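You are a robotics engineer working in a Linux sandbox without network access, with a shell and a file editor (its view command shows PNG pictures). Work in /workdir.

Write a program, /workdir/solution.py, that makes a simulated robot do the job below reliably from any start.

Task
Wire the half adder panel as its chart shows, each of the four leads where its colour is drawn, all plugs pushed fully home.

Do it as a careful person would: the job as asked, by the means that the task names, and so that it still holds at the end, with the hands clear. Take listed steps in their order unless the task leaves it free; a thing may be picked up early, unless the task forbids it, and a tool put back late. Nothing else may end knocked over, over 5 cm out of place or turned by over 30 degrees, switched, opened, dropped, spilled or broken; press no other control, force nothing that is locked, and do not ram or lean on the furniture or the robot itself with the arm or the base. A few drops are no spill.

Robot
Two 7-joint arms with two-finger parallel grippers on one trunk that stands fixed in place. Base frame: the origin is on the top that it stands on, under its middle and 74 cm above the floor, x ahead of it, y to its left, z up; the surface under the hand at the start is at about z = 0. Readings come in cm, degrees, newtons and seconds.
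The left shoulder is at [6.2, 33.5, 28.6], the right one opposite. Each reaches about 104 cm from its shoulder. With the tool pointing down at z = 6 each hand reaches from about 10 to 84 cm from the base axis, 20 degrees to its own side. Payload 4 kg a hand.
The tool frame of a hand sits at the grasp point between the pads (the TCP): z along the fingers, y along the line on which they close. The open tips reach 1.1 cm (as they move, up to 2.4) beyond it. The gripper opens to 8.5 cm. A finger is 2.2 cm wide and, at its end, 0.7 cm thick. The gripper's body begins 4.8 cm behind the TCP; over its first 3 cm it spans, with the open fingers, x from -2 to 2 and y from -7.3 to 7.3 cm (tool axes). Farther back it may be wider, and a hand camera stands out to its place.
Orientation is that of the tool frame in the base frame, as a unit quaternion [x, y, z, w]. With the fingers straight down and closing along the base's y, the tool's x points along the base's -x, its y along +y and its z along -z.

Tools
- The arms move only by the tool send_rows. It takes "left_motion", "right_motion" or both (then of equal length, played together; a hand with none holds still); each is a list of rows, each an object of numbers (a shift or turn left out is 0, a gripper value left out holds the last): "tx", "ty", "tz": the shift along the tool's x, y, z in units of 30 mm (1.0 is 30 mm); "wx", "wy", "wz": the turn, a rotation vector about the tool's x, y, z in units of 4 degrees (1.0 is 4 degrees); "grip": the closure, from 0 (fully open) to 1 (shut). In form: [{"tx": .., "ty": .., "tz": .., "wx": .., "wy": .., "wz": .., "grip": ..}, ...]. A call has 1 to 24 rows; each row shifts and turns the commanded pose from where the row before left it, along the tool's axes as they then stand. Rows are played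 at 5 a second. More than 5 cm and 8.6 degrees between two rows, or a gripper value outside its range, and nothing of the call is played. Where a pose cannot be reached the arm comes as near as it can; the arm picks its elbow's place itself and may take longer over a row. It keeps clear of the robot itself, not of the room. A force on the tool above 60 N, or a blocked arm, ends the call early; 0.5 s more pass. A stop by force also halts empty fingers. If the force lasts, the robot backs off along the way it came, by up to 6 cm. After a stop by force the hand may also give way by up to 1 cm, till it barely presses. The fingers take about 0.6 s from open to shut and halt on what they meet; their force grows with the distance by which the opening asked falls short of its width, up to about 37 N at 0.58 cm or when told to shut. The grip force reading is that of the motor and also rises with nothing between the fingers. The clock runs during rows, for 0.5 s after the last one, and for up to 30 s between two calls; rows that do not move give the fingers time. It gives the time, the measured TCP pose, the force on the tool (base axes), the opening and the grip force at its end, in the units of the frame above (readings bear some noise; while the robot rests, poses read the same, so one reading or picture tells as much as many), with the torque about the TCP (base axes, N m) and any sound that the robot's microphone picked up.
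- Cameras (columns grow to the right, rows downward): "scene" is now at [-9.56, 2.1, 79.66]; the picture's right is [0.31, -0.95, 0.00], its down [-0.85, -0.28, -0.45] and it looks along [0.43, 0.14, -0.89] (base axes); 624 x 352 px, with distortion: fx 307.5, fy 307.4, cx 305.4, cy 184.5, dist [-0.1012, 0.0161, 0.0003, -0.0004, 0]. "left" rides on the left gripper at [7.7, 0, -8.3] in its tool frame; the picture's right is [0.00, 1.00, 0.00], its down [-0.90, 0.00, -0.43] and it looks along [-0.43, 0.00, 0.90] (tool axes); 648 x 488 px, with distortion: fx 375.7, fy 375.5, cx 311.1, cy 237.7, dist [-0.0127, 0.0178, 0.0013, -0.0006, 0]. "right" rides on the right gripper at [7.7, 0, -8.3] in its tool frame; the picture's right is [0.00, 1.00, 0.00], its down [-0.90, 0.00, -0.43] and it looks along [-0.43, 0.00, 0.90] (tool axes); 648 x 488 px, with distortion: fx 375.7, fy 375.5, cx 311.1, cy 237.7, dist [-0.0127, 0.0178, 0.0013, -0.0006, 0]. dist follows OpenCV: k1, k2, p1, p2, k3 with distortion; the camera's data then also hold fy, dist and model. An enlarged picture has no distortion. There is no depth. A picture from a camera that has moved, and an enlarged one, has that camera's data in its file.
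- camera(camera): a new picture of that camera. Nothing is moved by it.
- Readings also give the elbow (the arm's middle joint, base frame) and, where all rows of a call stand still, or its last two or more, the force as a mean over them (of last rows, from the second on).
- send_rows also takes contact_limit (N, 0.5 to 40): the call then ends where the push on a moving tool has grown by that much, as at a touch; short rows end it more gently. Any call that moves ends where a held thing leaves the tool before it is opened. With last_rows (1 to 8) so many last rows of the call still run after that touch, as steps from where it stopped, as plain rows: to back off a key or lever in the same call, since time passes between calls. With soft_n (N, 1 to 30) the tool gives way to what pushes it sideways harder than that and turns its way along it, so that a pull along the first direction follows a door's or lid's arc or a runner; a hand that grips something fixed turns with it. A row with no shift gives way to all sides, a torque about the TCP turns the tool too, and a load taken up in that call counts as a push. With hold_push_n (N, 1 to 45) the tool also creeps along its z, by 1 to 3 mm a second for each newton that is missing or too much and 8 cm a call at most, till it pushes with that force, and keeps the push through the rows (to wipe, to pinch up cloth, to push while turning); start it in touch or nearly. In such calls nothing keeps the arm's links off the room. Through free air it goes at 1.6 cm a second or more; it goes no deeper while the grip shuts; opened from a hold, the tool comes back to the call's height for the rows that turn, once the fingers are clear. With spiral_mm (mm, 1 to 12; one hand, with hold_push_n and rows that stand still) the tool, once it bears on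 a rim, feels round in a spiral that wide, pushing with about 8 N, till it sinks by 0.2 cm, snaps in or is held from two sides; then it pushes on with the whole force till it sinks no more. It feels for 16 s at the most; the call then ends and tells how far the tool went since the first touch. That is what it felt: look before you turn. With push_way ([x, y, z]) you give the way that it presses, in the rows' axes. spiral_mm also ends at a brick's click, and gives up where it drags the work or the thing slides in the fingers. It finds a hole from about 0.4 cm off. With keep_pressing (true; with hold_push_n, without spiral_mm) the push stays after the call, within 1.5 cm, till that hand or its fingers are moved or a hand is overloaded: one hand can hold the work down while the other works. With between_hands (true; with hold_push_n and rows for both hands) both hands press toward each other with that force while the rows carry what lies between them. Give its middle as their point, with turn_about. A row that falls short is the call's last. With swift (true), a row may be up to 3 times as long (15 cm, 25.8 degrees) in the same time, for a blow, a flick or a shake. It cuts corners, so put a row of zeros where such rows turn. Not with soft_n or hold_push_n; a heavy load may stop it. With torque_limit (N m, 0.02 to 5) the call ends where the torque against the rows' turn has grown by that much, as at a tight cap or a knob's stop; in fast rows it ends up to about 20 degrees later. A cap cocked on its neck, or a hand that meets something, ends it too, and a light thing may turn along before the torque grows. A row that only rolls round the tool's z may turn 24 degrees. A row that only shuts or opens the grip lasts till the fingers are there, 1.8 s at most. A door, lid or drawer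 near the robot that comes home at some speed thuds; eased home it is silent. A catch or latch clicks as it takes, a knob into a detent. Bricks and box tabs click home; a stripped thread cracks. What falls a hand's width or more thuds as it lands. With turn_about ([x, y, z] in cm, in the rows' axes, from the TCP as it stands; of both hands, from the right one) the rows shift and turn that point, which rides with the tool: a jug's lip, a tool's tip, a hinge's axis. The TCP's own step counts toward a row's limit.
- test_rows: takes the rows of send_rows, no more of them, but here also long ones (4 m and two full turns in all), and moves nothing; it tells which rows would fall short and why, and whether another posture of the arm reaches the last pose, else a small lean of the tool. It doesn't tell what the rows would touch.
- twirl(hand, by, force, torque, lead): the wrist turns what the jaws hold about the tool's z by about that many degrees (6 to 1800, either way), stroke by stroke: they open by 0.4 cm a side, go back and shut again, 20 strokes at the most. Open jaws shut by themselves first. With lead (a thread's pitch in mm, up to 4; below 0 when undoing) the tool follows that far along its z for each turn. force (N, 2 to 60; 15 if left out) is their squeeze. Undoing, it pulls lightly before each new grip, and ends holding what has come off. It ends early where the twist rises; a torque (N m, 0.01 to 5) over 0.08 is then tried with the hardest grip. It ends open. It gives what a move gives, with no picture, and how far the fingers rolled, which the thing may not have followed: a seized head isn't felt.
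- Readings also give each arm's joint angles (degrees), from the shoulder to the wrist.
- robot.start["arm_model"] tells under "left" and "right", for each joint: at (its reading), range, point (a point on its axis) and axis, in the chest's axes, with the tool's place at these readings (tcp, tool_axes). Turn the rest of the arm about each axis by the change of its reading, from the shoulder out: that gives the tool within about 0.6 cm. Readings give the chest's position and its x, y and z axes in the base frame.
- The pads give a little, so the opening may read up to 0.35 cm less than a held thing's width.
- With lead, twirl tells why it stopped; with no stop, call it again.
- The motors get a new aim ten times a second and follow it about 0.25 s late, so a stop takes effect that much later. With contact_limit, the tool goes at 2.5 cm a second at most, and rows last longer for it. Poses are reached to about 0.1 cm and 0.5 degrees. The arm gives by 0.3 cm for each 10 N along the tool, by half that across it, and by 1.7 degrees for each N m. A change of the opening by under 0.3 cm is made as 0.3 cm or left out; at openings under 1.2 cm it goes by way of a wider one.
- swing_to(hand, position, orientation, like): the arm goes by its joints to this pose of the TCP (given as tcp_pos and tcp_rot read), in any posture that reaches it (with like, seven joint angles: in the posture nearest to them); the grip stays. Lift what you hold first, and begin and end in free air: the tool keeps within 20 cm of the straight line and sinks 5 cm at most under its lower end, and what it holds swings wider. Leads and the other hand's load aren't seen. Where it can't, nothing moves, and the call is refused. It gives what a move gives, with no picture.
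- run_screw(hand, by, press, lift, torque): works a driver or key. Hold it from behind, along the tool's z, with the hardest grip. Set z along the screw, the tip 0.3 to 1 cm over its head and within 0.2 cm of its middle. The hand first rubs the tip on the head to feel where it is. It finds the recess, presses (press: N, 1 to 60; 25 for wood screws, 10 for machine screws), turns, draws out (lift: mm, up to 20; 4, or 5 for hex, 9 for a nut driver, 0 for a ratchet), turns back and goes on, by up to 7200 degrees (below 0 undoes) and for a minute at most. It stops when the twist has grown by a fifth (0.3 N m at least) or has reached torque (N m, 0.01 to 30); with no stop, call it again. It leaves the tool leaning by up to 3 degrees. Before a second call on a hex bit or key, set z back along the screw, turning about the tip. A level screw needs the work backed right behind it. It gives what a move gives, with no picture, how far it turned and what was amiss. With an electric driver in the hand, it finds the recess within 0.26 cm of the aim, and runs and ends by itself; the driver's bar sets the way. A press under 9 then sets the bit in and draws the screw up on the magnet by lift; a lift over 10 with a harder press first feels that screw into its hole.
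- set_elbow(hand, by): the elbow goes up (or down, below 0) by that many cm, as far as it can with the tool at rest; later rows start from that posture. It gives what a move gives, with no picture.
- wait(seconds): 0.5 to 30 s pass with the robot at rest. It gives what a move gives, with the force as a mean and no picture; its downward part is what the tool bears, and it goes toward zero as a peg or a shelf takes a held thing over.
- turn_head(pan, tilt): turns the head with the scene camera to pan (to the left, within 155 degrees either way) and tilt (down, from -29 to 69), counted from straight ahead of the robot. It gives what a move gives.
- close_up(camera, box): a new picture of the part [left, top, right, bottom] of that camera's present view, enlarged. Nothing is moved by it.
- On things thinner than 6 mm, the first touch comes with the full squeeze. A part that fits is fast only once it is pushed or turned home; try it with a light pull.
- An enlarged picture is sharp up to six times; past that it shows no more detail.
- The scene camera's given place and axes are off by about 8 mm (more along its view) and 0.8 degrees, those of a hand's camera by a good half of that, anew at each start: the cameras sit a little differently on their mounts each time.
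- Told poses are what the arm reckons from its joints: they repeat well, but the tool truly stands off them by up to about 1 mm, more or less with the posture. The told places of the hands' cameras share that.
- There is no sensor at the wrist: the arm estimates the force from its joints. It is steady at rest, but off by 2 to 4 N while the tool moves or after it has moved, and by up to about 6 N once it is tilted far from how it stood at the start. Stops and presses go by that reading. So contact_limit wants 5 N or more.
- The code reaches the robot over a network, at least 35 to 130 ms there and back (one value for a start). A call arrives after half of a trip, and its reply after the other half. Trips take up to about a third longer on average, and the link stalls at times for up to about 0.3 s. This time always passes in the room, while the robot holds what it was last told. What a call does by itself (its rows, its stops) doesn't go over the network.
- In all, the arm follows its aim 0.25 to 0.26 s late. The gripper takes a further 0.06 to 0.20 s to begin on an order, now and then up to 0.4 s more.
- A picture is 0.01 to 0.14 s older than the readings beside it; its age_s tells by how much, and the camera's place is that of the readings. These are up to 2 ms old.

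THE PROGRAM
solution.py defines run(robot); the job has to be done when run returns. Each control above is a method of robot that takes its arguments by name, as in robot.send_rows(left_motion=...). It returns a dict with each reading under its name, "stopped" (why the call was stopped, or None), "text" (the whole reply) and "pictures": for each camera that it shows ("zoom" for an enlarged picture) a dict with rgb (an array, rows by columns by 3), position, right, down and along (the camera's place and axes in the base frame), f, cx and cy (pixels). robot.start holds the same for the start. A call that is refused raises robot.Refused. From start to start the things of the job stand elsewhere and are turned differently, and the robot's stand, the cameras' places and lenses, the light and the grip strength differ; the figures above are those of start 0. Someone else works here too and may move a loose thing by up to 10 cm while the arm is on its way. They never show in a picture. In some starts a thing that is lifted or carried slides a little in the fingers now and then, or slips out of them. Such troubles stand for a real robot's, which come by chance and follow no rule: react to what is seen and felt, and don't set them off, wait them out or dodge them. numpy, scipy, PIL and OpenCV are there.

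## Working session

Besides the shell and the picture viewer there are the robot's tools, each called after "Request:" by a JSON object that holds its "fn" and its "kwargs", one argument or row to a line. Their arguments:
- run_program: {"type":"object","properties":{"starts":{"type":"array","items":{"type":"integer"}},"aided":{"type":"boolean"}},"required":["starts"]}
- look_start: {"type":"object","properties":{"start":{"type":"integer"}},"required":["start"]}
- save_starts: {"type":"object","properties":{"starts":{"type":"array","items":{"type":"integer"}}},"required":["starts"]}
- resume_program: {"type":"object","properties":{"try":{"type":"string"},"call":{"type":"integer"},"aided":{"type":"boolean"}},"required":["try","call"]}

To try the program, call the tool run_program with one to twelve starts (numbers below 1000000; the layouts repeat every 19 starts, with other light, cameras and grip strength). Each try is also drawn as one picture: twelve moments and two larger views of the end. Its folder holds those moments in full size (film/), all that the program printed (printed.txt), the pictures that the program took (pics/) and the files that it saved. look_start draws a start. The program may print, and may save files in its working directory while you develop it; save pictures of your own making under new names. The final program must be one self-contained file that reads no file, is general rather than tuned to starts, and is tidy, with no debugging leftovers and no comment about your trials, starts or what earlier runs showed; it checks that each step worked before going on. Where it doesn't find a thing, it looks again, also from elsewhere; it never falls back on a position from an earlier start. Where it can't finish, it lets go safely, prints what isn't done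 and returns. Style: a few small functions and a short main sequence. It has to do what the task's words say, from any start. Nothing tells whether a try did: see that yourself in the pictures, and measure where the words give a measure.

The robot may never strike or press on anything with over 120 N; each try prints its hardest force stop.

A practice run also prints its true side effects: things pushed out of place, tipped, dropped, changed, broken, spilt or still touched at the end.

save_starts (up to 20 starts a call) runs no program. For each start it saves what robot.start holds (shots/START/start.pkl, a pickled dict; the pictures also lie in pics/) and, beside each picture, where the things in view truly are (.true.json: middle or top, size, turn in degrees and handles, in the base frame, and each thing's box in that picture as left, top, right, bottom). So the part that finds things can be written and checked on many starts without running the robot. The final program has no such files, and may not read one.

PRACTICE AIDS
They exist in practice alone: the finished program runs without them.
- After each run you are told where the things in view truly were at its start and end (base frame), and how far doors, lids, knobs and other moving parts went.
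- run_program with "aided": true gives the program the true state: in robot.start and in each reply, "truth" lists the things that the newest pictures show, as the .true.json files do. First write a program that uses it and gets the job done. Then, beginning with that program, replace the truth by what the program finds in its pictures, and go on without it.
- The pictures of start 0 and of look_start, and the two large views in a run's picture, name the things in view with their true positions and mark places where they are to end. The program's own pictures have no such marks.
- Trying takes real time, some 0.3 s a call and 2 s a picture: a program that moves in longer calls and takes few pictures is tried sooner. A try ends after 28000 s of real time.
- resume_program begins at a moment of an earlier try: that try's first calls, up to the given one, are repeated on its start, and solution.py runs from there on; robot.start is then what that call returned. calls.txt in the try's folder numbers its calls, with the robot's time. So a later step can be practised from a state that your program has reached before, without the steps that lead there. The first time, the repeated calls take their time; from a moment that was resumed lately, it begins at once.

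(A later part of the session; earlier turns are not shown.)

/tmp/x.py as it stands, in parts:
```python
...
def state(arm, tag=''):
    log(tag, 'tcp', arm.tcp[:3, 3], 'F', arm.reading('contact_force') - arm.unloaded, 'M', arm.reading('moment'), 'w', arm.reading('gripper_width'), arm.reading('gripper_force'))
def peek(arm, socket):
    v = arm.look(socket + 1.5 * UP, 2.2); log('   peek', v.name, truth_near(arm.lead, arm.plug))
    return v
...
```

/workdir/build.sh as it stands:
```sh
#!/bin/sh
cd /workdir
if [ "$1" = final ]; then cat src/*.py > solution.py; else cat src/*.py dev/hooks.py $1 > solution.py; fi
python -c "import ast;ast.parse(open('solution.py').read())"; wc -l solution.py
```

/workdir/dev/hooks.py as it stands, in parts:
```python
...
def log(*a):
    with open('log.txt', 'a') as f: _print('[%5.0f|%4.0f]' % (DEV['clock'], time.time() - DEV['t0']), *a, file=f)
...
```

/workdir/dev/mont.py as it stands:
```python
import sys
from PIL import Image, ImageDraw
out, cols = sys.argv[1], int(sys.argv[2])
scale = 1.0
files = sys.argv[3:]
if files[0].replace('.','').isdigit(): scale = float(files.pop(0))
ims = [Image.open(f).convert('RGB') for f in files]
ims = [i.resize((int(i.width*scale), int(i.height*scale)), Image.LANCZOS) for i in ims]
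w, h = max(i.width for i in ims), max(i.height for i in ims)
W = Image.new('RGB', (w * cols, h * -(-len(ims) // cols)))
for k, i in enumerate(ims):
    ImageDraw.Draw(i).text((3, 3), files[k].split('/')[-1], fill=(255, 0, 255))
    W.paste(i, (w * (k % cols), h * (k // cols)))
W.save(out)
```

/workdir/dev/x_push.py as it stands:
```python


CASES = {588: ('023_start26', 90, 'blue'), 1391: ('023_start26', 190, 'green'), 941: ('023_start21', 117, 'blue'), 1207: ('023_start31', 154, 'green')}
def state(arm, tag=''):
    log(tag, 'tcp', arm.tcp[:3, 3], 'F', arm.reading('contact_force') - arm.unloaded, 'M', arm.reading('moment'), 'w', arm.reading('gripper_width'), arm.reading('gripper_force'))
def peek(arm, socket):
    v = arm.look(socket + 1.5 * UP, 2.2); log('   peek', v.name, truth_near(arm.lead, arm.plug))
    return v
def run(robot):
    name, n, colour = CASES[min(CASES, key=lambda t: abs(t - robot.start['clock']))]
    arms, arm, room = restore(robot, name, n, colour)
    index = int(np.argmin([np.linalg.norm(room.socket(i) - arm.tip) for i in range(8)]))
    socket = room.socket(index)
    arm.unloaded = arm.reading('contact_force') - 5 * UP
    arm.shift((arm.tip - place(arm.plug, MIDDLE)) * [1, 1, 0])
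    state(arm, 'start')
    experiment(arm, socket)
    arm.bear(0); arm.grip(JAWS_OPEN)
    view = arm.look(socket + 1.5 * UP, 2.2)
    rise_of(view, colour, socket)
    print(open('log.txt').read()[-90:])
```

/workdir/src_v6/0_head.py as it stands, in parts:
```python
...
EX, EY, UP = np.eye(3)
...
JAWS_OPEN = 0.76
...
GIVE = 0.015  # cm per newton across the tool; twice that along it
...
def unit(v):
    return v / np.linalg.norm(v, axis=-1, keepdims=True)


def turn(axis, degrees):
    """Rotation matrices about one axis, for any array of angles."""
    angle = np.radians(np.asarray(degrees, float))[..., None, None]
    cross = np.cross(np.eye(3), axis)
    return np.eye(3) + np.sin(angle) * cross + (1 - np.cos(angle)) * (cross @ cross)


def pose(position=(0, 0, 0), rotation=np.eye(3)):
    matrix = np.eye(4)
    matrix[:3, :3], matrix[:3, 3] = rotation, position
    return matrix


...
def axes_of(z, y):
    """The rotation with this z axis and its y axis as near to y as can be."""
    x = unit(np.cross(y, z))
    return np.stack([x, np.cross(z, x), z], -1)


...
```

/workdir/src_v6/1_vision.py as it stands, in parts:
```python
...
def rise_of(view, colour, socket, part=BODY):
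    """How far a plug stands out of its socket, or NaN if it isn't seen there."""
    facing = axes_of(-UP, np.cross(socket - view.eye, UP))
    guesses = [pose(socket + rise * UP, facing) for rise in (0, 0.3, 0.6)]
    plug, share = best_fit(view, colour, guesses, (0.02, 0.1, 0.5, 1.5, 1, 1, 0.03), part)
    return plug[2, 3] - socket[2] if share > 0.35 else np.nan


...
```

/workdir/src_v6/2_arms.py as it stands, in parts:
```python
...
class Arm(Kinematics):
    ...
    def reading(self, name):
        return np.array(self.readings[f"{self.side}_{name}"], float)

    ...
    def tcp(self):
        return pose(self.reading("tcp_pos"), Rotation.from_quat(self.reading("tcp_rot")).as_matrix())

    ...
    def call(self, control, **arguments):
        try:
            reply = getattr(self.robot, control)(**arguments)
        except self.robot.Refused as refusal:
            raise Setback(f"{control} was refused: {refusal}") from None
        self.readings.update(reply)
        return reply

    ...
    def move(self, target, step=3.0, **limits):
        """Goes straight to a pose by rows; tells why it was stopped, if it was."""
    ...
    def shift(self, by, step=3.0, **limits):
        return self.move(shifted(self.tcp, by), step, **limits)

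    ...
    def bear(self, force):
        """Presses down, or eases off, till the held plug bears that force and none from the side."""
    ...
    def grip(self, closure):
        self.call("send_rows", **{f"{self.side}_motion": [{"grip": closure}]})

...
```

Request:
{"fn": "resume_program", "kwargs": {
  "try": "runs/023_start26",
  "call": 381,
  "aided": true
}}

```text
start 26: the program ran to its end; ended at 631 s after 48 calls; force stops 0; side effects: none; picture: runs/026_start26/film.png
truly, at the start (base frame, cm): red patch lead middle [44.0, -8.0, 0.3]; red banana plug middle [33.5, -4.9, 0.6], turned -96.0 degrees; red banana plug middle [33.1, -8.9, 0.6], turned -96.0 degrees; yellow patch lead middle [23.3, 25.7, 0.3]; yellow banana plug middle [13.0, 22.3, 0.6], turned -61.0 degrees; yellow banana plug middle [14.9, 18.8, 0.6], turned -61.0 degrees; blue patch lead middle [33.1, 31.4, 0.3]; blue banana plug middle [25.7, 39.4, 0.6], turned -127.0 degrees; blue banana plug middle [23.3, 36.2, 0.6], turned -127.0 degrees; green patch lead middle [24.7, -9.7, 0.3]; green banana plug middle [14.6, -5.6, 0.6], turned -102.0 degrees; green banana plug middle [13.8, -9.5, 0.6], turned -102.0 degrees; half adder chart middle [62.4, 9.6, 13.3], turned -89.0 degrees; iron core middle [43.5, -29.0, 3.5], turned -85.0 degrees; blue coil middle [27.0, -30.4, 2.3], turned -95.0 degrees
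truly, at the end (base frame, cm): red patch lead middle [35.9, 4.3, 4.9]; red banana plug middle [37.9, 17.2, 4.8], turned -180.0 degrees; red banana plug middle [26.2, -8.9, 0.8], turned -35.0 degrees; yellow patch lead middle [33.9, 23.9, 3.8]; yellow banana plug middle [34.7, 17.2, 4.5], turned -91.0 degrees; blue patch lead middle [36.2, 18.7, 4.6]; blue banana plug middle [34.7, 8.8, 4.5], turned -102.0 degrees; green patch lead middle [24.7, -9.4, 0.3]; green banana plug middle [14.6, -5.6, 0.6], turned -101.0 degrees; green banana plug middle [13.8, -9.5, 0.6], turned -102.0 degrees; half adder chart middle [62.4, 9.6, 13.3], turned -89.0 degrees
.9] -104.0 5
[  624|  71]   TEXT heard: snap snap
[  631|  84] NOTE rise -0.02 (0.0) v010
```

```bash
cd /workdir && d=$(ls -d runs/* | tail -1); cut -c13-170 $d/log.txt; python dev/mont.py pics/m.png 4 0.55 $(ls $d/v*.png | tail -n +3)
```

```text
  held v001 c=[34.6   8.87  5.37] yaw=-103.4 tilt=2.9 pitch -2.9 d [ 0.09  0.03 -0.  ]  TRUE [34.8, 8.8, 5.4] -105.0 2
  held v002 c=[34.6   8.87  5.37] yaw=-102.7 tilt=3.0 pitch -3.0 d [ 0. -0.  0.]  TRUE [34.8, 8.8, 5.4] -105.0 2
 start tcp [32.71  9.34  7.28] F [2.1 0.  4.9] M [0.12 0.03 0.23] w 1.23 24.9
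  bear 18 n 5 F [-2.8 -0.9 14.8] tcp [32.74  9.38  6.75]
    peek v003  TRUE [34.7, 8.8, 4.9] -105.0 1
 NOTE rise 0.41 (0.4) v003
  grip 0.59 23.7 F [ 0.9 -2.  -1.8] tcp [32.75  9.23  8.51]
 gripped tcp [32.75  9.23  8.51] F [ 1.2 -0.9 -0.1] M [0.03 0.07 0.11] w 0.59 23.7
    peek v004  TRUE [34.7, 8.8, 4.9] -105.0 1
 step tcp [32.82  9.27  8.54] F [0.  0.  3.7] M [0.03 0.01 0.04] w 0.56 23.4
 step tcp [32.87  9.35  8.54] F [-1.8 -0.1 10.2] M [-0.01 -0.07  0.11] w 0.48 22.6
    peek v005  TRUE [34.8, 8.8, 4.9] -106.0 3
 step tcp [32.91  9.38  8.54] F [-4.1 -1.3 17.3] M [-0.06 -0.14  0.08] w 0.45 22.6
 step tcp [32.93  9.35  8.53] F [-4.2 -1.  20.9] M [-0.01 -0.22  0.11] w 0.45 22.1
    peek v006  TRUE [34.9, 8.8, 4.9] -106.0 5
 step tcp [32.96  9.36  8.51] F [-5.7 -2.  26.6] M [-0.06 -0.31  0.08] w 0.45 22.2
 step tcp [32.94  9.38  8.48] F [-5.1 -2.8 29.8] M [-0.06 -0.4   0.15] w 0.45 22.4
    peek v007  TRUE [34.9, 8.8, 4.9] -106.0 5
 step tcp [32.94  9.38  8.47] F [-4.9 -1.8 31.6] M [-0.06 -0.44  0.18] w 0.45 22.5
 step tcp [32.89  9.37  8.43] F [-3.1 -0.9 32.2] M [-0.01 -0.53  0.28] w 0.45 22.0
    peek v008  TRUE [34.9, 8.8, 4.9] -105.0 5
 step tcp [32.88  9.37  8.4 ] F [-2.6 -0.6 32.5] M [-0.02 -0.53  0.28] w 0.45 22.0
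 step tcp [32.86  9.37  8.38] F [-3.  -0.9 34.1] M [-0.03 -0.57  0.28] w 0.45 22.6
    peek v009  TRUE [34.9, 8.8, 4.9] -104.0 5
   TEXT heard: snap snap
 NOTE rise -0.02 (0.0) v010

   TEXT heard: snap snap
 NOTE rise -0.02 (0.0) v010
```

View /workdir/pics/m.png

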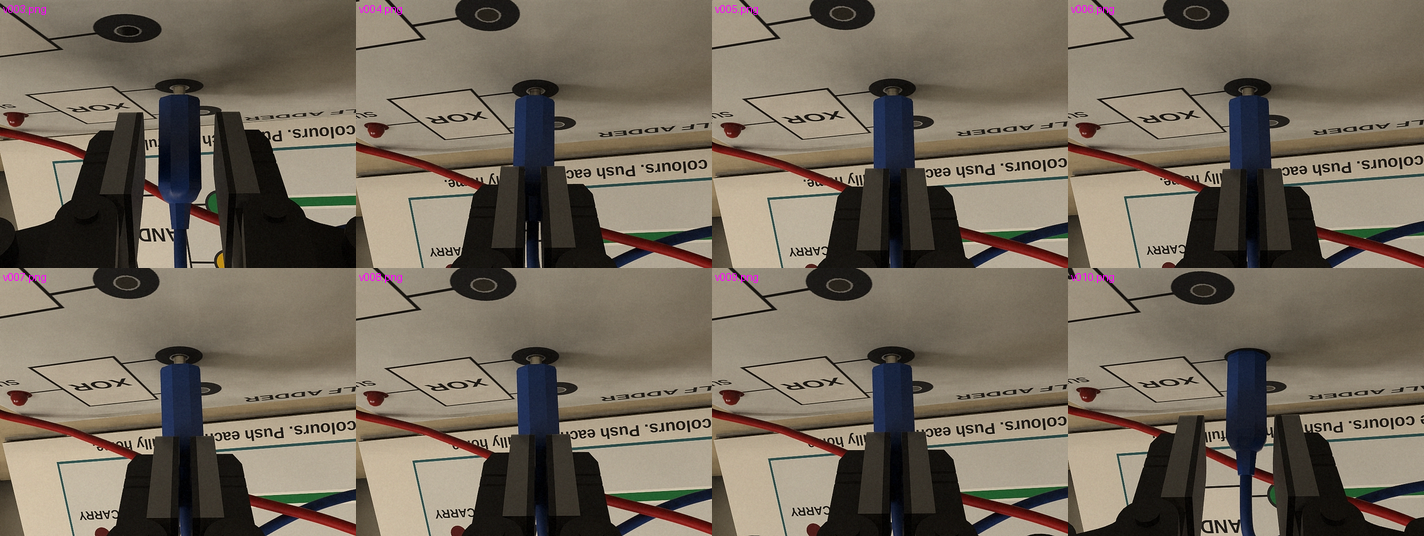

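```bash
cd /workdir && cat > dev/x_e3.py <<'EOF'
TILT, SHOULDER = 45, True
def press(arm, socket, force):
    spot = arm.tcp[:3, 3]
    for k in range(12):
        missing, along = force - (arm.reading("contact_force") - arm.unloaded)[2], arm.tcp[:3, 2]
        if abs(missing) < 3: break
        more = -np.clip(missing, -6, 6) * UP
        arm.shift(GIVE * (more + 0.5 * along * (along @ more)) + (spot - arm.tcp[:3, 3]) * [1, 1, 0], 0.15)
        state(arm, 'step')
        if k % 2: peek(arm, socket)
def experiment(arm, socket):
    if SHOULDER:
        arm.bear(18); arm.bear(0); arm.grip(JAWS_OPEN)
        view = peek(arm, socket); rise = rise_of(view, arm.lead, socket)
        rotation = turn(EY, TILT - 90)
        hold = pose([0, 0, -3.35] - rotation @ [0, 0, 2.35], rotation)
        arm.move(pose(socket + rise * UP, axes_of(-UP, arm.tcp[:3, 1])) @ hold, contact_limit=12)
        arm.unloaded = arm.reading('contact_force')
        arm.grip(1.0); state(arm, 'gripped'); peek(arm, socket)
    press(arm, socket, 36)
EOF
cat dev/x_push.py dev/x_e3.py > /tmp/x.py; ./build.sh /tmp/x.py
```

```text
1553 solution.py
```

Request:
{"fn": "resume_program", "kwargs": {
  "try": "runs/023_start26",
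  "call": 381,
  "aided": true
}}

```text
start 26: the program ran to its end; ended at 632 s after 52 calls; force stops 0; side effects: none; picture: runs/027_start26/film.png
truly, at the start (base frame, cm): red patch lead middle [44.0, -8.0, 0.3]; red banana plug middle [33.5, -4.9, 0.6], turned -96.0 degrees; red banana plug middle [33.1, -8.9, 0.6], turned -96.0 degrees; yellow patch lead middle [23.3, 25.7, 0.3]; yellow banana plug middle [13.0, 22.3, 0.6], turned -61.0 degrees; yellow banana plug middle [14.9, 18.8, 0.6], turned -61.0 degrees; blue patch lead middle [33.1, 31.4, 0.3]; blue banana plug middle [25.7, 39.4, 0.6], turned -127.0 degrees; blue banana plug middle [23.3, 36.2, 0.6], turned -127.0 degrees; green patch lead middle [24.7, -9.7, 0.3]; green banana plug middle [14.6, -5.6, 0.6], turned -102.0 degrees; green banana plug middle [13.8, -9.5, 0.6], turned -102.0 degrees; half adder chart middle [62.4, 9.6, 13.3], turned -89.0 degrees; iron core middle [43.5, -29.0, 3.5], turned -85.0 degrees; blue coil middle [27.0, -30.4, 2.3], turned -95.0 degrees
truly, at the end (base frame, cm): red patch lead middle [35.9, 4.3, 4.9]; red banana plug middle [37.9, 17.2, 4.8], turned -180.0 degrees; red banana plug middle [26.2, -8.9, 0.8], turned -35.0 degrees; yellow patch lead middle [33.9, 23.9, 3.7]; yellow banana plug middle [34.7, 17.2, 4.5], turned -91.0 degrees; blue patch lead middle [36.1, 18.8, 4.7]; blue banana plug middle [34.7, 8.8, 4.9], turned -98.0 degrees; green patch lead middle [24.7, -9.4, 0.3]; green banana plug middle [14.6, -5.6, 0.6], turned -101.0 degrees; green banana plug middle [13.8, -9.5, 0.6], turned -102.0 degrees; half adder chart middle [62.4, 9.6, 13.3], turned -89.0 degrees
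  76]    peek v010  TRUE [34.8, 8.8, 4.9] -104.0 4
[  632|  87] NOTE rise 0.41 (0.4) v011
```

```bash
cd /workdir && d=$(ls -d runs/* | tail -1); cut -c13-170 $d/log.txt; sed -i 's/TILT, SHOULDER = 45, True/TILT, SHOULDER = 45, False/' dev/x_e3.py; cat dev/x_push.py dev/x_e3.py > /tmp/x.py; ./build.sh /tmp/x.py
```

```text
  held v001 c=[34.61  8.87  5.37] yaw=-91.4 tilt=2.6 pitch -2.6 d [ 0.07  0.02 -0.  ]  TRUE [34.8, 8.8, 5.4] -105.0 2
  held v002 c=[34.6   8.87  5.37] yaw=-91.1 tilt=2.8 pitch -2.7 d [ 0.01 -0.01  0.  ]  TRUE [34.8, 8.8, 5.4] -105.0 2
 start tcp [32.67  9.31  7.18] F [2.  1.6 2. ] M [0.2  0.12 0.3 ] w 1.23 25.4
  bear 18 n 5 F [-2.6  0.5 15.1] tcp [32.74  9.35  6.79]
    peek v003  TRUE [34.7, 8.8, 4.9] -105.0 1
 NOTE rise 0.43 (0.4) v003
  grip 0.28 21.8 F [ 0.6 -2.2  1.5] tcp [32.9   9.35  8.88]
 gripped tcp [32.9   9.35  8.88] F [-0.5 -0.1  2.7] M [0.19 0.2  0.28] w 0.28 21.8
    peek v004  TRUE [34.8, 8.8, 5.0] -104.0 2
 step tcp [32.91  9.36  8.86] F [-1.7 -0.5  4.7] M [0.17 0.19 0.26] w 0.31 21.7
 step tcp [32.91  9.35  8.83] F [-1.9 -0.2  6.5] M [0.17 0.16 0.28] w 0.31 20.8
    peek v005  TRUE [34.8, 8.8, 5.0] -105.0 3
 step tcp [32.91  9.33  8.81] F [-2.  -0.5  8.3] M [0.15 0.12 0.27] w 0.31 21.7
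 step tcp [32.92  9.34  8.79] F [-2.4 -0.8 10.1] M [0.13 0.1  0.27] w 0.31 21.7
    peek v006  TRUE [34.8, 8.8, 5.0] -105.0 3
 step tcp [32.92  9.34  8.78] F [-2.6 -0.9 10.7] M [0.14 0.1  0.27] w 0.36 21.1
 step tcp [32.93  9.35  8.76] F [-2.8 -1.1 12.2] M [0.12 0.07 0.26] w 0.36 21.6
    peek v007  TRUE [34.8, 8.8, 4.9] -105.0 3
 step tcp [32.94  9.37  8.74] F [-3.1 -1.5 14.1] M [0.11 0.04 0.25] w 0.36 21.9
 step tcp [32.94  9.36  8.72] F [-2.9 -0.7 15.7] M [0.13 0.02 0.22] w 0.36 21.1
    peek v008  TRUE [34.8, 8.8, 4.9] -105.0 4
 step tcp [32.94  9.37  8.68] F [-2.  -0.7 17.2] M [ 0.17 -0.07  0.2 ] w 0.39 22.1
 step tcp [32.93  9.37  8.66] F [-2.4 -1.  19.1] M [ 0.15 -0.11  0.19] w 0.39 21.6
    peek v009  TRUE [34.8, 8.8, 4.9] -105.0 4
 step tcp [32.92  9.36  8.63] F [-2.2 -0.4 20.9] M [ 0.17 -0.11  0.25] w 0.39 21.7
 step tcp [32.95  9.35  8.61] F [-2.5 -0.5 22.7] M [ 0.16 -0.15  0.25] w 0.39 21.8
    peek v010  TRUE [34.8, 8.8, 4.9] -104.0 4
 NOTE rise 0.41 (0.4) v011
k v010  TRUE [34.8, 8.8, 4.9] -104.0 4
 NOTE rise 0.41 (0.4) v011

1553 solution.py
```

Request:
{"fn": "resume_program", "kwargs": {
  "try": "runs/023_start26",
  "call": 381,
  "aided": true
}}

```text
start 26: the program ran to its end; ended at 617 s after 37 calls; force stops 0; side effects: none; picture: runs/028_start26/film.png
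truly, at the start (base frame, cm): red patch lead middle [44.0, -8.0, 0.3]; red banana plug middle [33.5, -4.9, 0.6], turned -96.0 degrees; red banana plug middle [33.1, -8.9, 0.6], turned -96.0 degrees; yellow patch lead middle [23.3, 25.7, 0.3]; yellow banana plug middle [13.0, 22.3, 0.6], turned -61.0 degrees; yellow banana plug middle [14.9, 18.8, 0.6], turned -61.0 degrees; blue patch lead middle [33.1, 31.4, 0.3]; blue banana plug middle [25.7, 39.4, 0.6], turned -127.0 degrees; blue banana plug middle [23.3, 36.2, 0.6], turned -127.0 degrees; green patch lead middle [24.7, -9.7, 0.3]; green banana plug middle [14.6, -5.6, 0.6], turned -102.0 degrees; green banana plug middle [13.8, -9.5, 0.6], turned -102.0 degrees; half adder chart middle [62.4, 9.6, 13.3], turned -89.0 degrees; iron core middle [43.5, -29.0, 3.5], turned -85.0 degrees; blue coil middle [27.0, -30.4, 2.3], turned -95.0 degrees
truly, at the end (base frame, cm): red patch lead middle [35.9, 4.3, 4.9]; red banana plug middle [37.9, 17.2, 4.8], turned -180.0 degrees; red banana plug middle [26.2, -8.9, 0.8], turned -35.0 degrees; yellow patch lead middle [33.9, 23.9, 3.8]; yellow banana plug middle [34.7, 17.2, 4.5], turned -91.0 degrees; blue patch lead middle [36.1, 18.7, 4.8]; blue banana plug middle [34.7, 8.8, 4.9], turned -105.0 degrees; green patch lead middle [24.7, -9.4, 0.3]; green banana plug middle [14.6, -5.6, 0.6], turned -101.0 degrees; green banana plug middle [13.8, -9.5, 0.6], turned -102.0 degrees; half adder chart middle [62.4, 9.6, 13.3], turned -89.0 degrees; iron core middle [43.5, -29.0, 3.5], turned -85.0 degrees
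  38]    peek v008  TRUE [34.8, 8.8, 4.9] -105.0 3
[  617|  52] NOTE rise 0.45 (0.4) v009
```

```bash
cd /workdir && d=$(ls -d runs/* | tail -1); cut -c13-170 $d/log.txt
```

```text
  held v001 c=[34.61  8.87  5.37] yaw=-91.4 tilt=2.6 pitch -2.6 d [ 0.07  0.02 -0.  ]  TRUE [34.8, 8.8, 5.4] -105.0 2
  held v002 c=[34.6   8.86  5.37] yaw=-87.8 tilt=2.6 pitch -2.5 d [ 0.   -0.01  0.  ]  TRUE [34.8, 8.8, 5.4] -105.0 2
 start tcp [32.72  9.32  7.28] F [1.1 0.8 4.8] M [0.22 0.08 0.3 ] w 1.23 24.9
 step tcp [32.68  9.31  7.07] F [0.7 1.6 3.1] M [ 0.17 -0.05  0.25] w 1.23 26.0
 step tcp [32.68  9.33  7.03] F [0.2 0.2 4.4] M [ 0.14 -0.1   0.22] w 1.23 25.5
    peek v003  TRUE [34.8, 8.8, 5.1] -105.0 2
 step tcp [32.72  9.3   7.  ] F [-0.2  1.1  4.9] M [0.2  0.   0.24] w 1.23 25.8
 step tcp [32.72  9.32  6.96] F [-1.  -0.5  7. ] M [0.07 0.06 0.24] w 1.23 26.5
    peek v004  TRUE [34.8, 8.8, 5.1] -105.0 2
 step tcp [32.71  9.37  6.91] F [-1.2 -0.8  8.9] M [0.06 0.1  0.24] w 1.23 26.0
 step tcp [32.72  9.36  6.89] F [-2.   0.   9.8] M [0.09 0.15 0.22] w 1.23 25.6
    peek v005  TRUE [34.8, 8.8, 5.0] -105.0 2
 step tcp [32.74  9.37  6.87] F [-2.2 -0.3 11.5] M [0.09 0.11 0.23] w 1.23 25.5
 step tcp [32.75  9.36  6.86] F [-2.   0.6 12.9] M [0.1  0.06 0.27] w 1.23 25.9
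    peek v006  TRUE [34.8, 8.8, 5.0] -105.0 3
 step tcp [32.74  9.35  6.82] F [-1.8  0.7 14.9] M [0.12 0.   0.28] w 1.23 25.7
 step tcp [32.75  9.34  6.79] F [-2.2  1.5 16.3] M [ 0.13 -0.05  0.23] w 1.23 25.8
    peek v007  TRUE [34.8, 8.8, 4.9] -105.0 3
 step tcp [32.79  9.32  6.74] F [-2.1  1.4 17.3] M [ 0.06 -0.08  0.17] w 1.23 25.6
 step tcp [32.76  9.33  6.66] F [-1.   1.3 17.6] M [ 0.07 -0.08  0.18] w 1.23 25.3
    peek v008  TRUE [34.8, 8.8, 4.9] -105.0 3
 NOTE rise 0.45 (0.4) v009
k v008  TRUE [34.8, 8.8, 4.9] -105.0 3
 NOTE rise 0.45 (0.4) v009
```

```bash
cd /workdir && cat > dev/x_e4.py <<'EOF'
TILT, SHOULDER, FORCE = 45, True, 28
def experiment(arm, socket):
    if SHOULDER:
        arm.bear(18); arm.bear(0); arm.grip(JAWS_OPEN)
        view = peek(arm, socket); rise = rise_of(view, arm.lead, socket)
        rotation = turn(EY, TILT - 90)
        hold = pose([0, 0, -3.35] - rotation @ [0, 0, 2.35], rotation)
        arm.move(pose(socket + rise * UP, axes_of(-UP, arm.tcp[:3, 1])) @ hold, contact_limit=12)
        arm.unloaded = arm.reading('contact_force')
        arm.grip(1.0); state(arm, 'gripped'); peek(arm, socket)
    arm.bear(FORCE); state(arm, 'borne'); peek(arm, socket)
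    ahead = unit(arm.tcp[:3, 2] * [1, 1, 0]); side = arm.tcp[:3, 1]
    for way in (-ahead, -ahead, -ahead, ahead, side, -side, -side, side):
        arm.shift(0.2 * way, 0.15); state(arm, 'wiggle'); peek(arm, socket)
EOF
cat dev/x_push.py dev/x_e4.py > /tmp/x.py; ./build.sh /tmp/x.py
```

```text
1547 solution.py
```

Request:
{"fn": "resume_program", "kwargs": {
  "try": "runs/023_start26",
  "call": 381,
  "aided": true
}}

```text
start 26: the program ran to its end; ended at 640 s after 60 calls; force stops 0; side effects: none; picture: runs/029_start26/film.png
truly, at the start (base frame, cm): red patch lead middle [44.0, -8.0, 0.3]; red banana plug middle [33.5, -4.9, 0.6], turned -96.0 degrees; red banana plug middle [33.1, -8.9, 0.6], turned -96.0 degrees; yellow patch lead middle [23.3, 25.7, 0.3]; yellow banana plug middle [13.0, 22.3, 0.6], turned -61.0 degrees; yellow banana plug middle [14.9, 18.8, 0.6], turned -61.0 degrees; blue patch lead middle [33.1, 31.4, 0.3]; blue banana plug middle [25.7, 39.4, 0.6], turned -127.0 degrees; blue banana plug middle [23.3, 36.2, 0.6], turned -127.0 degrees; green patch lead middle [24.7, -9.7, 0.3]; green banana plug middle [14.6, -5.6, 0.6], turned -102.0 degrees; green banana plug middle [13.8, -9.5, 0.6], turned -102.0 degrees; half adder chart middle [62.4, 9.6, 13.3], turned -89.0 degrees; iron core middle [43.5, -29.0, 3.5], turned -85.0 degrees; blue coil middle [27.0, -30.4, 2.3], turned -95.0 degrees
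truly, at the end (base frame, cm): red patch lead middle [35.8, 4.3, 4.9]; red banana plug middle [37.9, 17.2, 4.8], turned -180.0 degrees; red banana plug middle [26.2, -8.9, 0.8], turned -35.0 degrees; yellow patch lead middle [33.9, 23.9, 3.7]; yellow banana plug middle [34.7, 17.2, 4.5], turned -91.0 degrees; blue patch lead middle [36.2, 18.8, 4.6]; blue banana plug middle [34.7, 8.8, 4.5], turned -104.0 degrees; green patch lead middle [24.7, -9.4, 0.3]; green banana plug middle [14.6, -5.6, 0.6], turned -101.0 degrees; green banana plug middle [13.8, -9.5, 0.6], turned -102.0 degrees; half adder chart middle [62.4, 9.6, 13.3], turned -89.0 degrees
 94]    peek v013  TRUE [34.7, 8.8, 4.5] -104.0 1
[  640| 109] NOTE rise -0.05 (0.0) v014
```

```bash
cd /workdir && d=$(ls -d runs/* | tail -1); cut -c13-170 $d/log.txt
```

```text
  held v001 c=[34.6   8.87  5.37] yaw=-103.7 tilt=3.0 pitch -2.9 d [ 0.09  0.04 -0.01]  TRUE [34.8, 8.8, 5.4] -105.0 2
  held v002 c=[34.6   8.86  5.37] yaw=-103.7 tilt=2.3 pitch -2.3 d [-0.02 -0.01  0.  ]  TRUE [34.8, 8.8, 5.4] -105.0 2
 start tcp [32.72  9.34  7.28] F [1.  0.  5.3] M [0.11 0.08 0.22] w 1.23 24.9
  bear 18 n 5 F [-2.9  0.2 15.8] tcp [32.74  9.36  6.74]
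    peek v003  TRUE [34.7, 8.8, 4.9] -105.0 1
 NOTE rise 0.41 (0.4) v003
  grip 0.28 21.0 F [-0.2 -1.9  2.2] tcp [32.67  9.37  8.69]
 gripped tcp [32.67  9.37  8.69] F [-0.4 -0.3  4. ] M [0.16 0.17 0.24] w 0.28 21.0
    peek v004  TRUE [34.8, 8.8, 4.9] -108.0 2
  bear 28 n 6 F [-2.6 -1.1 24.6] tcp [32.84  9.37  8.47]
 borne tcp [32.84  9.37  8.47] F [-2.6 -1.1 24.6] M [-0.03 -0.29  0.23] w 0.39 21.8
    peek v005  TRUE [34.9, 8.8, 4.9] -107.0 5
 wiggle tcp [32.8   9.39  8.42] F [-1.3 -0.7 24.4] M [-0.01 -0.32  0.25] w 0.39 21.8
    peek v006  TRUE [34.8, 8.8, 4.9] -106.0 4
   TEXT heard: snap snap
 wiggle tcp [32.42  9.41  7.98] F [-1.7 -0.5 18.1] M [ 0.16 -0.19  0.38] w 0.39 22.3
    peek v007  TRUE [34.7, 8.8, 4.5] -104.0 0
 wiggle tcp [32.42  9.42  7.99] F [ 0.  -1.  16.2] M [ 0.17 -0.19  0.38] w 0.39 21.6
    peek v008  TRUE [34.7, 8.8, 4.5] -104.0 0
 wiggle tcp [32.43  9.42  7.99] F [-2.5 -1.3 16.9] M [ 0.16 -0.15  0.36] w 0.39 21.5
    peek v009  TRUE [34.7, 8.8, 4.5] -104.0 0
 wiggle tcp [32.47  9.46  7.99] F [-3.  -2.6 19.1] M [ 0.13 -0.14  0.31] w 0.39 21.6
    peek v010  TRUE [34.7, 8.8, 4.5] -105.0 1
 wiggle tcp [32.48  9.42  7.97] F [-1.4 -0.8 18.5] M [ 0.17 -0.17  0.35] w 0.39 22.3
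    peek v011  TRUE [34.7, 8.8, 4.5] -104.0 1
 wiggle tcp [32.43  9.36  7.98] F [-0.4  1.  17.9] M [ 0.23 -0.07  0.34] w 0.39 22.0
    peek v012  TRUE [34.7, 8.8, 4.5] -104.0 1
 wiggle tcp [32.43  9.39  7.98] F [-0.8 -1.  18.4] M [ 0.13 -0.04  0.23] w 0.39 22.0
    peek v013  TRUE [34.7, 8.8, 4.5] -104.0 1
 NOTE rise -0.05 (0.0) v014
 v013  TRUE [34.7, 8.8, 4.5] -104.0 1
 NOTE rise -0.05 (0.0) v014
```

```bash
cd /workdir && cat > dev/x_e5.py <<'EOF'
K = 0.0
def experiment(arm, socket):
    for k in range(12):
        missing, along = 36 * UP + arm.unloaded - arm.reading("contact_force"), arm.tcp[:3, 2]
        if missing[2] < 4: break
        step = -0.3 * UP + K * 0.3 * unit(along * [1, 1, 0])
        arm.shift(step, 0.15); state(arm, 'step'); peek(arm, socket)
EOF
cat dev/x_push.py dev/x_e5.py > /tmp/x.py; ./build.sh /tmp/x.py
```

```text
1540 solution.py
```

Request:
{"fn": "resume_program", "kwargs": {
  "try": "runs/023_start26",
  "call": 381,
  "aided": true
}}

```text
start 26: the program ran to its end; ended at 626 s after 46 calls; force stops 0; side effects: none; picture: runs/030_start26/film.png
truly, at the start (base frame, cm): red patch lead middle [44.0, -8.0, 0.3]; red banana plug middle [33.5, -4.9, 0.6], turned -96.0 degrees; red banana plug middle [33.1, -8.9, 0.6], turned -96.0 degrees; yellow patch lead middle [23.3, 25.7, 0.3]; yellow banana plug middle [13.0, 22.3, 0.6], turned -61.0 degrees; yellow banana plug middle [14.9, 18.8, 0.6], turned -61.0 degrees; blue patch lead middle [33.1, 31.4, 0.3]; blue banana plug middle [25.7, 39.4, 0.6], turned -127.0 degrees; blue banana plug middle [23.3, 36.2, 0.6], turned -127.0 degrees; green patch lead middle [24.7, -9.7, 0.3]; green banana plug middle [14.6, -5.6, 0.6], turned -102.0 degrees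; green banana plug middle [13.8, -9.5, 0.6], turned -102.0 degrees; half adder chart middle [62.4, 9.6, 13.3], turned -89.0 degrees; iron core middle [43.5, -29.0, 3.5], turned -85.0 degrees; blue coil middle [27.0, -30.4, 2.3], turned -95.0 degrees
truly, at the end (base frame, cm): red patch lead middle [35.9, 4.3, 4.9]; red banana plug middle [37.9, 17.2, 4.8], turned -180.0 degrees; red banana plug middle [26.2, -8.9, 0.8], turned -35.0 degrees; yellow patch lead middle [33.9, 23.9, 3.8]; yellow banana plug middle [34.7, 17.2, 4.5], turned -91.0 degrees; blue patch lead middle [36.2, 18.8, 4.6]; blue banana plug middle [34.7, 8.8, 4.5], turned -105.0 degrees; green patch lead middle [24.7, -9.4, 0.3]; green banana plug middle [14.6, -5.6, 0.6], turned -101.0 degrees; green banana plug middle [13.8, -9.5, 0.6], turned -102.0 degrees; half adder chart middle [62.4, 9.6, 13.3], turned -89.0 degrees; iron core middle [43.5, -29.0, 3.5], turned -85.0 degrees
 49]    peek v012  TRUE [34.7, 8.8, 4.5] -106.0 0
[  626|  62] NOTE rise -0.03 (0.0) v013
```

```bash
cd /workdir && d=$(ls -d runs/* | tail -1); cut -c13-170 $d/log.txt
```

```text
  held v001 c=[34.6   8.87  5.37] yaw=-103.5 tilt=3.1 pitch -3.1 d [ 0.09  0.03 -0.01]  TRUE [34.8, 8.8, 5.4] -105.0 2
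  held v002 c=[34.59  8.87  5.37] yaw=-98.1 tilt=2.6 pitch -2.6 d [-0.   -0.01 -0.  ]  TRUE [34.8, 8.8, 5.4] -105.0 2
 start tcp [32.72  9.34  7.28] F [0.9 0.  5.5] M [0.12 0.08 0.22] w 1.23 24.9
 step tcp [32.68  9.33  7.02] F [0.1 0.  4.8] M [ 0.   -0.16  0.2 ] w 1.23 25.8
    peek v003  TRUE [34.8, 8.8, 5.1] -105.0 2
 step tcp [32.68  9.31  6.9 ] F [-0.7  1.3  8.3] M [ 0.02 -0.27  0.26] w 1.23 26.3
    peek v004  TRUE [34.8, 8.8, 5.0] -105.0 2
 step tcp [32.7   9.35  6.82] F [-1.6  0.5 11. ] M [-0.09 -0.41  0.31] w 1.23 26.0
    peek v005  TRUE [34.7, 8.8, 5.0] -105.0 1
   TEXT heard: snap snap
 step tcp [32.66  9.39  6.38] F [-0.3 -0.1 10.3] M [ 0.04 -0.23  0.21] w 1.23 26.3
    peek v006  TRUE [34.7, 8.8, 4.5] -105.0 1
 step tcp [32.65  9.39  6.36] F [-1.1 -0.6 14.1] M [ 0.  -0.3  0.2] w 1.23 25.7
    peek v007  TRUE [34.7, 8.8, 4.5] -105.0 1
 step tcp [32.63  9.39  6.21] F [-1.  -1.9 17.5] M [ 0.03 -0.2   0.23] w 1.23 25.7
    peek v008  TRUE [34.7, 8.8, 4.5] -106.0 0
 step tcp [32.63  9.37  5.85] F [-0.2 -1.4 18. ] M [ 0.05 -0.16  0.23] w 1.23 26.1
    peek v009  TRUE [34.7, 8.8, 4.5] -106.0 0
 step tcp [32.63  9.37  5.84] F [-1.  -2.3 23. ] M [-0.01 -0.12  0.23] w 1.23 25.6
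    peek v010  TRUE [34.7, 8.8, 4.5] -106.0 0
 step tcp [32.62  9.38  5.84] F [-2.  -3.3 29. ] M [-0.09 -0.12  0.23] w 1.23 26.0
    peek v011  TRUE [34.7, 8.8, 4.5] -106.0 0
 step tcp [32.62  9.38  5.83] F [-2.9 -4.4 34.9] M [-0.15 -0.11  0.23] w 1.23 25.7
    peek v012  TRUE [34.7, 8.8, 4.5] -106.0 0
 NOTE rise -0.03 (0.0) v013
 v012  TRUE [34.7, 8.8, 4.5] -106.0 0
 NOTE rise -0.03 (0.0) v013
```

```bash
cd /workdir && cat > dev/x_e6.py <<'EOF'
OFF = 0.0
def press(arm, force, reach):
    spiral = turn(UP, np.arange(24) * 45) @ EX * np.linspace(0, reach, 24)[:, None]
    rows = [dict(zip(("tx", "ty", "tz"), step.tolist())) for step in (np.roll(spiral, -1, 0) - spiral) @ arm.tcp[:3, :3] / 3]
    r = arm.call("send_rows", **{f"{arm.side}_motion": rows}, hold_push_n=force, push_way=(-arm.tcp[2, :3]).tolist())
    log(r['text'][:900])
def experiment(arm, socket):
    arm.shift(OFF * unit(arm.tcp[:3, 2] * [1, 1, 0]))
    press(arm, 24, 0.5); state(arm, 'pressed'); peek(arm, socket); state(arm, 'later')
EOF
cat dev/x_push.py dev/x_e6.py > /tmp/x.py; ./build.sh /tmp/x.py
```

```text
1542 solution.py
```

Request:
{"fn": "resume_program", "kwargs": {
  "try": "runs/023_start26",
  "call": 381,
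  "aided": true
}}

```text
start 26: the program ran to its end; ended at 608 s after 18 calls; force stops 0; side effects: none; picture: runs/031_start26/film.png
truly, at the start (base frame, cm): red patch lead middle [44.0, -8.0, 0.3]; red banana plug middle [33.5, -4.9, 0.6], turned -96.0 degrees; red banana plug middle [33.1, -8.9, 0.6], turned -96.0 degrees; yellow patch lead middle [23.3, 25.7, 0.3]; yellow banana plug middle [13.0, 22.3, 0.6], turned -61.0 degrees; yellow banana plug middle [14.9, 18.8, 0.6], turned -61.0 degrees; blue patch lead middle [33.1, 31.4, 0.3]; blue banana plug middle [25.7, 39.4, 0.6], turned -127.0 degrees; blue banana plug middle [23.3, 36.2, 0.6], turned -127.0 degrees; green patch lead middle [24.7, -9.7, 0.3]; green banana plug middle [14.6, -5.6, 0.6], turned -102.0 degrees; green banana plug middle [13.8, -9.5, 0.6], turned -102.0 degrees; half adder chart middle [62.4, 9.6, 13.3], turned -89.0 degrees; iron core middle [43.5, -29.0, 3.5], turned -85.0 degrees; blue coil middle [27.0, -30.4, 2.3], turned -95.0 degrees
truly, at the end (base frame, cm): red patch lead middle [35.9, 4.3, 4.9]; red banana plug middle [37.9, 17.2, 4.8], turned -180.0 degrees; red banana plug middle [26.2, -8.9, 0.8], turned -35.0 degrees; yellow patch lead middle [33.8, 23.9, 3.9]; yellow banana plug middle [34.7, 17.2, 4.5], turned -91.0 degrees; blue patch lead middle [36.1, 18.7, 4.8]; blue banana plug middle [34.7, 8.8, 4.5], turned -105.0 degrees; green patch lead middle [24.7, -9.4, 0.3]; green banana plug middle [14.6, -5.6, 0.6], turned -101.0 degrees; green banana plug middle [13.8, -9.5, 0.6], turned -102.0 degrees; half adder chart middle [62.4, 9.6, 13.3], turned -89.0 degrees; iron core middle [43.5, -29.0, 3.5], turned -85.0 degrees
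[-2.6 -2.4 25.3] M [-0.1  -0.1   0.26] w 1.23 26.3
[  608|  25] NOTE rise 0.01 (0.0) v004
```

```bash
cd /workdir && d=$(ls -d runs/* | tail -1); cut -c1-250 $d/log.txt; tail -12 $d/calls.txt
```

```text
[  590|   3]  held v001 c=[34.61  8.87  5.37] yaw=-91.4 tilt=2.6 pitch -2.6 d [ 0.07  0.02 -0.  ]  TRUE [34.8, 8.8, 5.4] -105.0 2
[  592|   5]  held v002 c=[34.6   8.86  5.37] yaw=-89.4 tilt=2.6 pitch -2.5 d [ 0.   -0.01  0.  ]  TRUE [34.8, 8.8, 5.4] -105.0 2
[  593|   7] start tcp [32.72  9.32  7.28] F [1.3 1.  4.9] M [0.2  0.05 0.23] w 1.23 24.9
[  599|  14]   TEXT heard: snap snap
[  599|  14] clock: 599.1
left_tcp_pos: [45.98, 29.0, 70.01]
left_tcp_rot: [-0.23, 0.857, -0.121, 0.445]
left_contact_force: [-3.9, 1.9, 0.5]
left_moment: [-0.02, -0.47, -0.39]
left_gripper_width: 2.04
left_gripper_force: 0.1
left_joint angles: [-17.7, -14.9, -16.2, 67.8, -4.5, 71.5, 149.1]
left_elbow: [-4.6, 30.21, 69.21]
right_tcp_pos: [32.62, 9.39, 5.82]
right_tcp_rot: [0.123, 0.912, -0.051, 0.387]
right_contact_force: [-2.4, -5.1, 25.4]
right_moment: [-0.08, -0.08, 0.27]
right_gripper_width: 1.23
right_gripper_force: 25.5
right_joint angles: [84.6, 51.6, 1.2, 98.9, 57.6, 55.9, 36.0]
right_elbow: [9.7, -0.2, 54.7]
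right joints allow a turn about the tool's z of: [130.0, -150.0]
chest position: [-0.02, 0.01, 28.56]
chest axes: [[1.0, 0.0, 0.0003], [0.0, 1.0, 0.0001], [-0.0003, -0.0001, 1.0]]
head pan, tilt: [-9.2, 56.1]
heard: snap
stops so far: 1
[  599|  14] pressed tcp [32.62  9.39  5.82] F [-2.6 -2.6 25.2] M [-0.08 -0.08  0.27] w 1.23 25.5
[  600|  16]    peek v003  TRUE [34.7, 8.8, 4.5] -106.0 0
[  600|  16] later tcp [32.62  9.39  5.82] F [-2.6 -2.4 25.3] M [-0.1  -0.1   0.26] w 1.23 26.3
[  608|  25] NOTE rise 0.01 (0.0) v004
[-2.6 -2.4 25.3] M [-0.1  -0.1   0.26] w 1.23 26.3
[  608|  25] NOTE rise 0.01 (0.0) v004

388 593.7 s send_rows
389 599.1 s send_rows
390 600.2 s wait
391 600.3 s close_up
392 601.5 s send_rows
393 602.8 s send_rows
394 603.8 s send_rows
395 604.5 s send_rows
396 605.3 s send_rows
397 606.8 s send_rows
398 608.0 s wait
399 608.1 s close_up
```

```bash
cd /workdir && sed -i 's/^OFF = 0.0/OFF = 0.4/; s/    log(r\[.text.\]\[:900\])//' dev/x_e6.py; cat dev/x_push.py dev/x_e6.py > /tmp/x.py; ./build.sh /tmp/x.py
```

```text
1542 solution.py
```

Request:
{"fn": "resume_program", "kwargs": {
  "try": "runs/023_start26",
  "call": 381,
  "aided": true
}}

```text
start 26: the program ran to its end; ended at 609 s after 18 calls; force stops 0; side effects: none; picture: runs/032_start26/film.png
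truly, at the start (base frame, cm): red patch lead middle [44.0, -8.0, 0.3]; red banana plug middle [33.5, -4.9, 0.6], turned -96.0 degrees; red banana plug middle [33.1, -8.9, 0.6], turned -96.0 degrees; yellow patch lead middle [23.3, 25.7, 0.3]; yellow banana plug middle [13.0, 22.3, 0.6], turned -61.0 degrees; yellow banana plug middle [14.9, 18.8, 0.6], turned -61.0 degrees; blue patch lead middle [33.1, 31.4, 0.3]; blue banana plug middle [25.7, 39.4, 0.6], turned -127.0 degrees; blue banana plug middle [23.3, 36.2, 0.6], turned -127.0 degrees; green patch lead middle [24.7, -9.7, 0.3]; green banana plug middle [14.6, -5.6, 0.6], turned -102.0 degrees; green banana plug middle [13.8, -9.5, 0.6], turned -102.0 degrees; half adder chart middle [62.4, 9.6, 13.3], turned -89.0 degrees; iron core middle [43.5, -29.0, 3.5], turned -85.0 degrees; blue coil middle [27.0, -30.4, 2.3], turned -95.0 degrees
truly, at the end (base frame, cm): red patch lead middle [36.0, 4.3, 4.9]; red banana plug middle [37.9, 17.2, 4.8], turned -180.0 degrees; red banana plug middle [26.2, -9.0, 0.7], turned -37.0 degrees; yellow patch lead middle [33.8, 23.9, 3.8]; yellow banana plug middle [34.7, 17.2, 4.5], turned -91.0 degrees; blue patch lead middle [36.2, 18.8, 4.6]; blue banana plug middle [34.8, 8.8, 4.7], turned -106.0 degrees; green patch lead middle [24.7, -9.4, 0.3]; green banana plug middle [14.6, -5.6, 0.6], turned -101.0 degrees; green banana plug middle [13.8, -9.5, 0.6], turned -102.0 degrees; half adder chart middle [62.4, 9.6, 13.3], turned -89.0 degrees; iron core middle [43.5, -29.0, 3.5], turned -85.0 degrees
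[-5.4 -2.1 22.4] M [-0.17 -0.18  0.23] w 1.23 26.3
[  609|  34] NOTE rise 0.26 (0.2) v004
```

```bash
cd /workdir && d=$(ls -d runs/* | tail -1); cut -c1-250 $d/log.txt; sed -i 's/^OFF = 0.4/OFF = -0.4/' dev/x_e6.py; cat dev/x_push.py dev/x_e6.py > /tmp/x.py; ./build.sh /tmp/x.py
```

```text
[  590|   3]  held v001 c=[34.61  8.87  5.37] yaw=-91.4 tilt=2.6 pitch -2.6 d [ 0.07  0.02 -0.  ]  TRUE [34.8, 8.8, 5.4] -105.0 2
[  592|   7]  held v002 c=[34.6   8.87  5.37] yaw=-90.2 tilt=2.7 pitch -2.7 d [ 0.01 -0.01  0.  ]  TRUE [34.8, 8.8, 5.4] -105.0 2
[  593|   8] start tcp [32.72  9.32  7.28] F [1.1 0.9 5. ] M [0.21 0.09 0.29] w 1.23 24.9
[  599|  22] pressed tcp [32.87  9.31  5.84] F [-5.6 -2.3 22.3] M [-0.15 -0.19  0.22] w 1.23 25.8
[  600|  24]    peek v003  TRUE [34.8, 8.8, 4.7] -106.0 2
[  600|  24] later tcp [32.87  9.31  5.84] F [-5.4 -2.1 22.4] M [-0.17 -0.18  0.23] w 1.23 26.3
[  609|  34] NOTE rise 0.26 (0.2) v004
[-5.4 -2.1 22.4] M [-0.17 -0.18  0.23] w 1.23 26.3
[  609|  34] NOTE rise 0.26 (0.2) v004

1542 solution.py
```

Request:
{"fn": "resume_program", "kwargs": {
  "try": "runs/023_start26",
  "call": 381,
  "aided": true
}}

```text
start 26: the program ran to its end; ended at 609 s after 19 calls; force stops 0; side effects: none; picture: runs/033_start26/film.png
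truly, at the start (base frame, cm): red patch lead middle [44.0, -8.0, 0.3]; red banana plug middle [33.5, -4.9, 0.6], turned -96.0 degrees; red banana plug middle [33.1, -8.9, 0.6], turned -96.0 degrees; yellow patch lead middle [23.3, 25.7, 0.3]; yellow banana plug middle [13.0, 22.3, 0.6], turned -61.0 degrees; yellow banana plug middle [14.9, 18.8, 0.6], turned -61.0 degrees; blue patch lead middle [33.1, 31.4, 0.3]; blue banana plug middle [25.7, 39.4, 0.6], turned -127.0 degrees; blue banana plug middle [23.3, 36.2, 0.6], turned -127.0 degrees; green patch lead middle [24.7, -9.7, 0.3]; green banana plug middle [14.6, -5.6, 0.6], turned -102.0 degrees; green banana plug middle [13.8, -9.5, 0.6], turned -102.0 degrees; half adder chart middle [62.4, 9.6, 13.3], turned -89.0 degrees; iron core middle [43.5, -29.0, 3.5], turned -85.0 degrees; blue coil middle [27.0, -30.4, 2.3], turned -95.0 degrees
truly, at the end (base frame, cm): red patch lead middle [36.0, 4.3, 4.8]; red banana plug middle [37.9, 17.2, 4.8], turned -180.0 degrees; red banana plug middle [26.2, -8.9, 0.8], turned -35.0 degrees; yellow patch lead middle [33.9, 23.9, 3.8]; yellow banana plug middle [34.7, 17.2, 4.5], turned -91.0 degrees; blue patch lead middle [36.1, 18.7, 4.8]; blue banana plug middle [34.7, 8.8, 4.7], turned -105.0 degrees; green patch lead middle [24.7, -9.4, 0.3]; green banana plug middle [14.6, -5.6, 0.6], turned -101.0 degrees; green banana plug middle [13.8, -9.5, 0.6], turned -102.0 degrees; half adder chart middle [62.4, 9.6, 13.3], turned -89.0 degrees; iron core middle [43.5, -29.0, 3.5], turned -85.0 degrees
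 F [ 2.  -2.  24.2] M [0.04 0.03 0.33] w 1.23 26.3
[  609|  37] NOTE rise 0.12 (0.2) v004
```

```bash
cd /workdir && d=$(ls -d runs/* | tail -1); cut -c1-250 $d/log.txt
```

```text
[  590|   4]  held v001 c=[34.61  8.87  5.37] yaw=-91.4 tilt=2.6 pitch -2.6 d [ 0.07  0.02 -0.  ]  TRUE [34.8, 8.8, 5.4] -105.0 2
[  592|   7]  held v002 c=[34.6   8.86  5.37] yaw=-89.4 tilt=2.6 pitch -2.5 d [ 0.   -0.01  0.  ]  TRUE [34.8, 8.8, 5.4] -105.0 2
[  593|   9] start tcp [32.72  9.32  7.28] F [1.4 0.9 4.9] M [0.2  0.06 0.24] w 1.23 24.9
[  599|  22]   TEXT heard: snap snap
[  599|  22] pressed tcp [32.42  9.42  5.84] F [ 1.7 -2.5 24.7] M [0.   0.08 0.27] w 1.23 25.8
[  600|  25]    peek v003  TRUE [34.6, 8.8, 4.7] -105.0 2
[  600|  25] later tcp [32.42  9.43  5.83] F [ 2.  -2.  24.2] M [0.04 0.03 0.33] w 1.23 26.3
[  609|  37] NOTE rise 0.12 (0.2) v004
 F [ 2.  -2.  24.2] M [0.04 0.03 0.33] w 1.23 26.3
[  609|  37] NOTE rise 0.12 (0.2) v004
```

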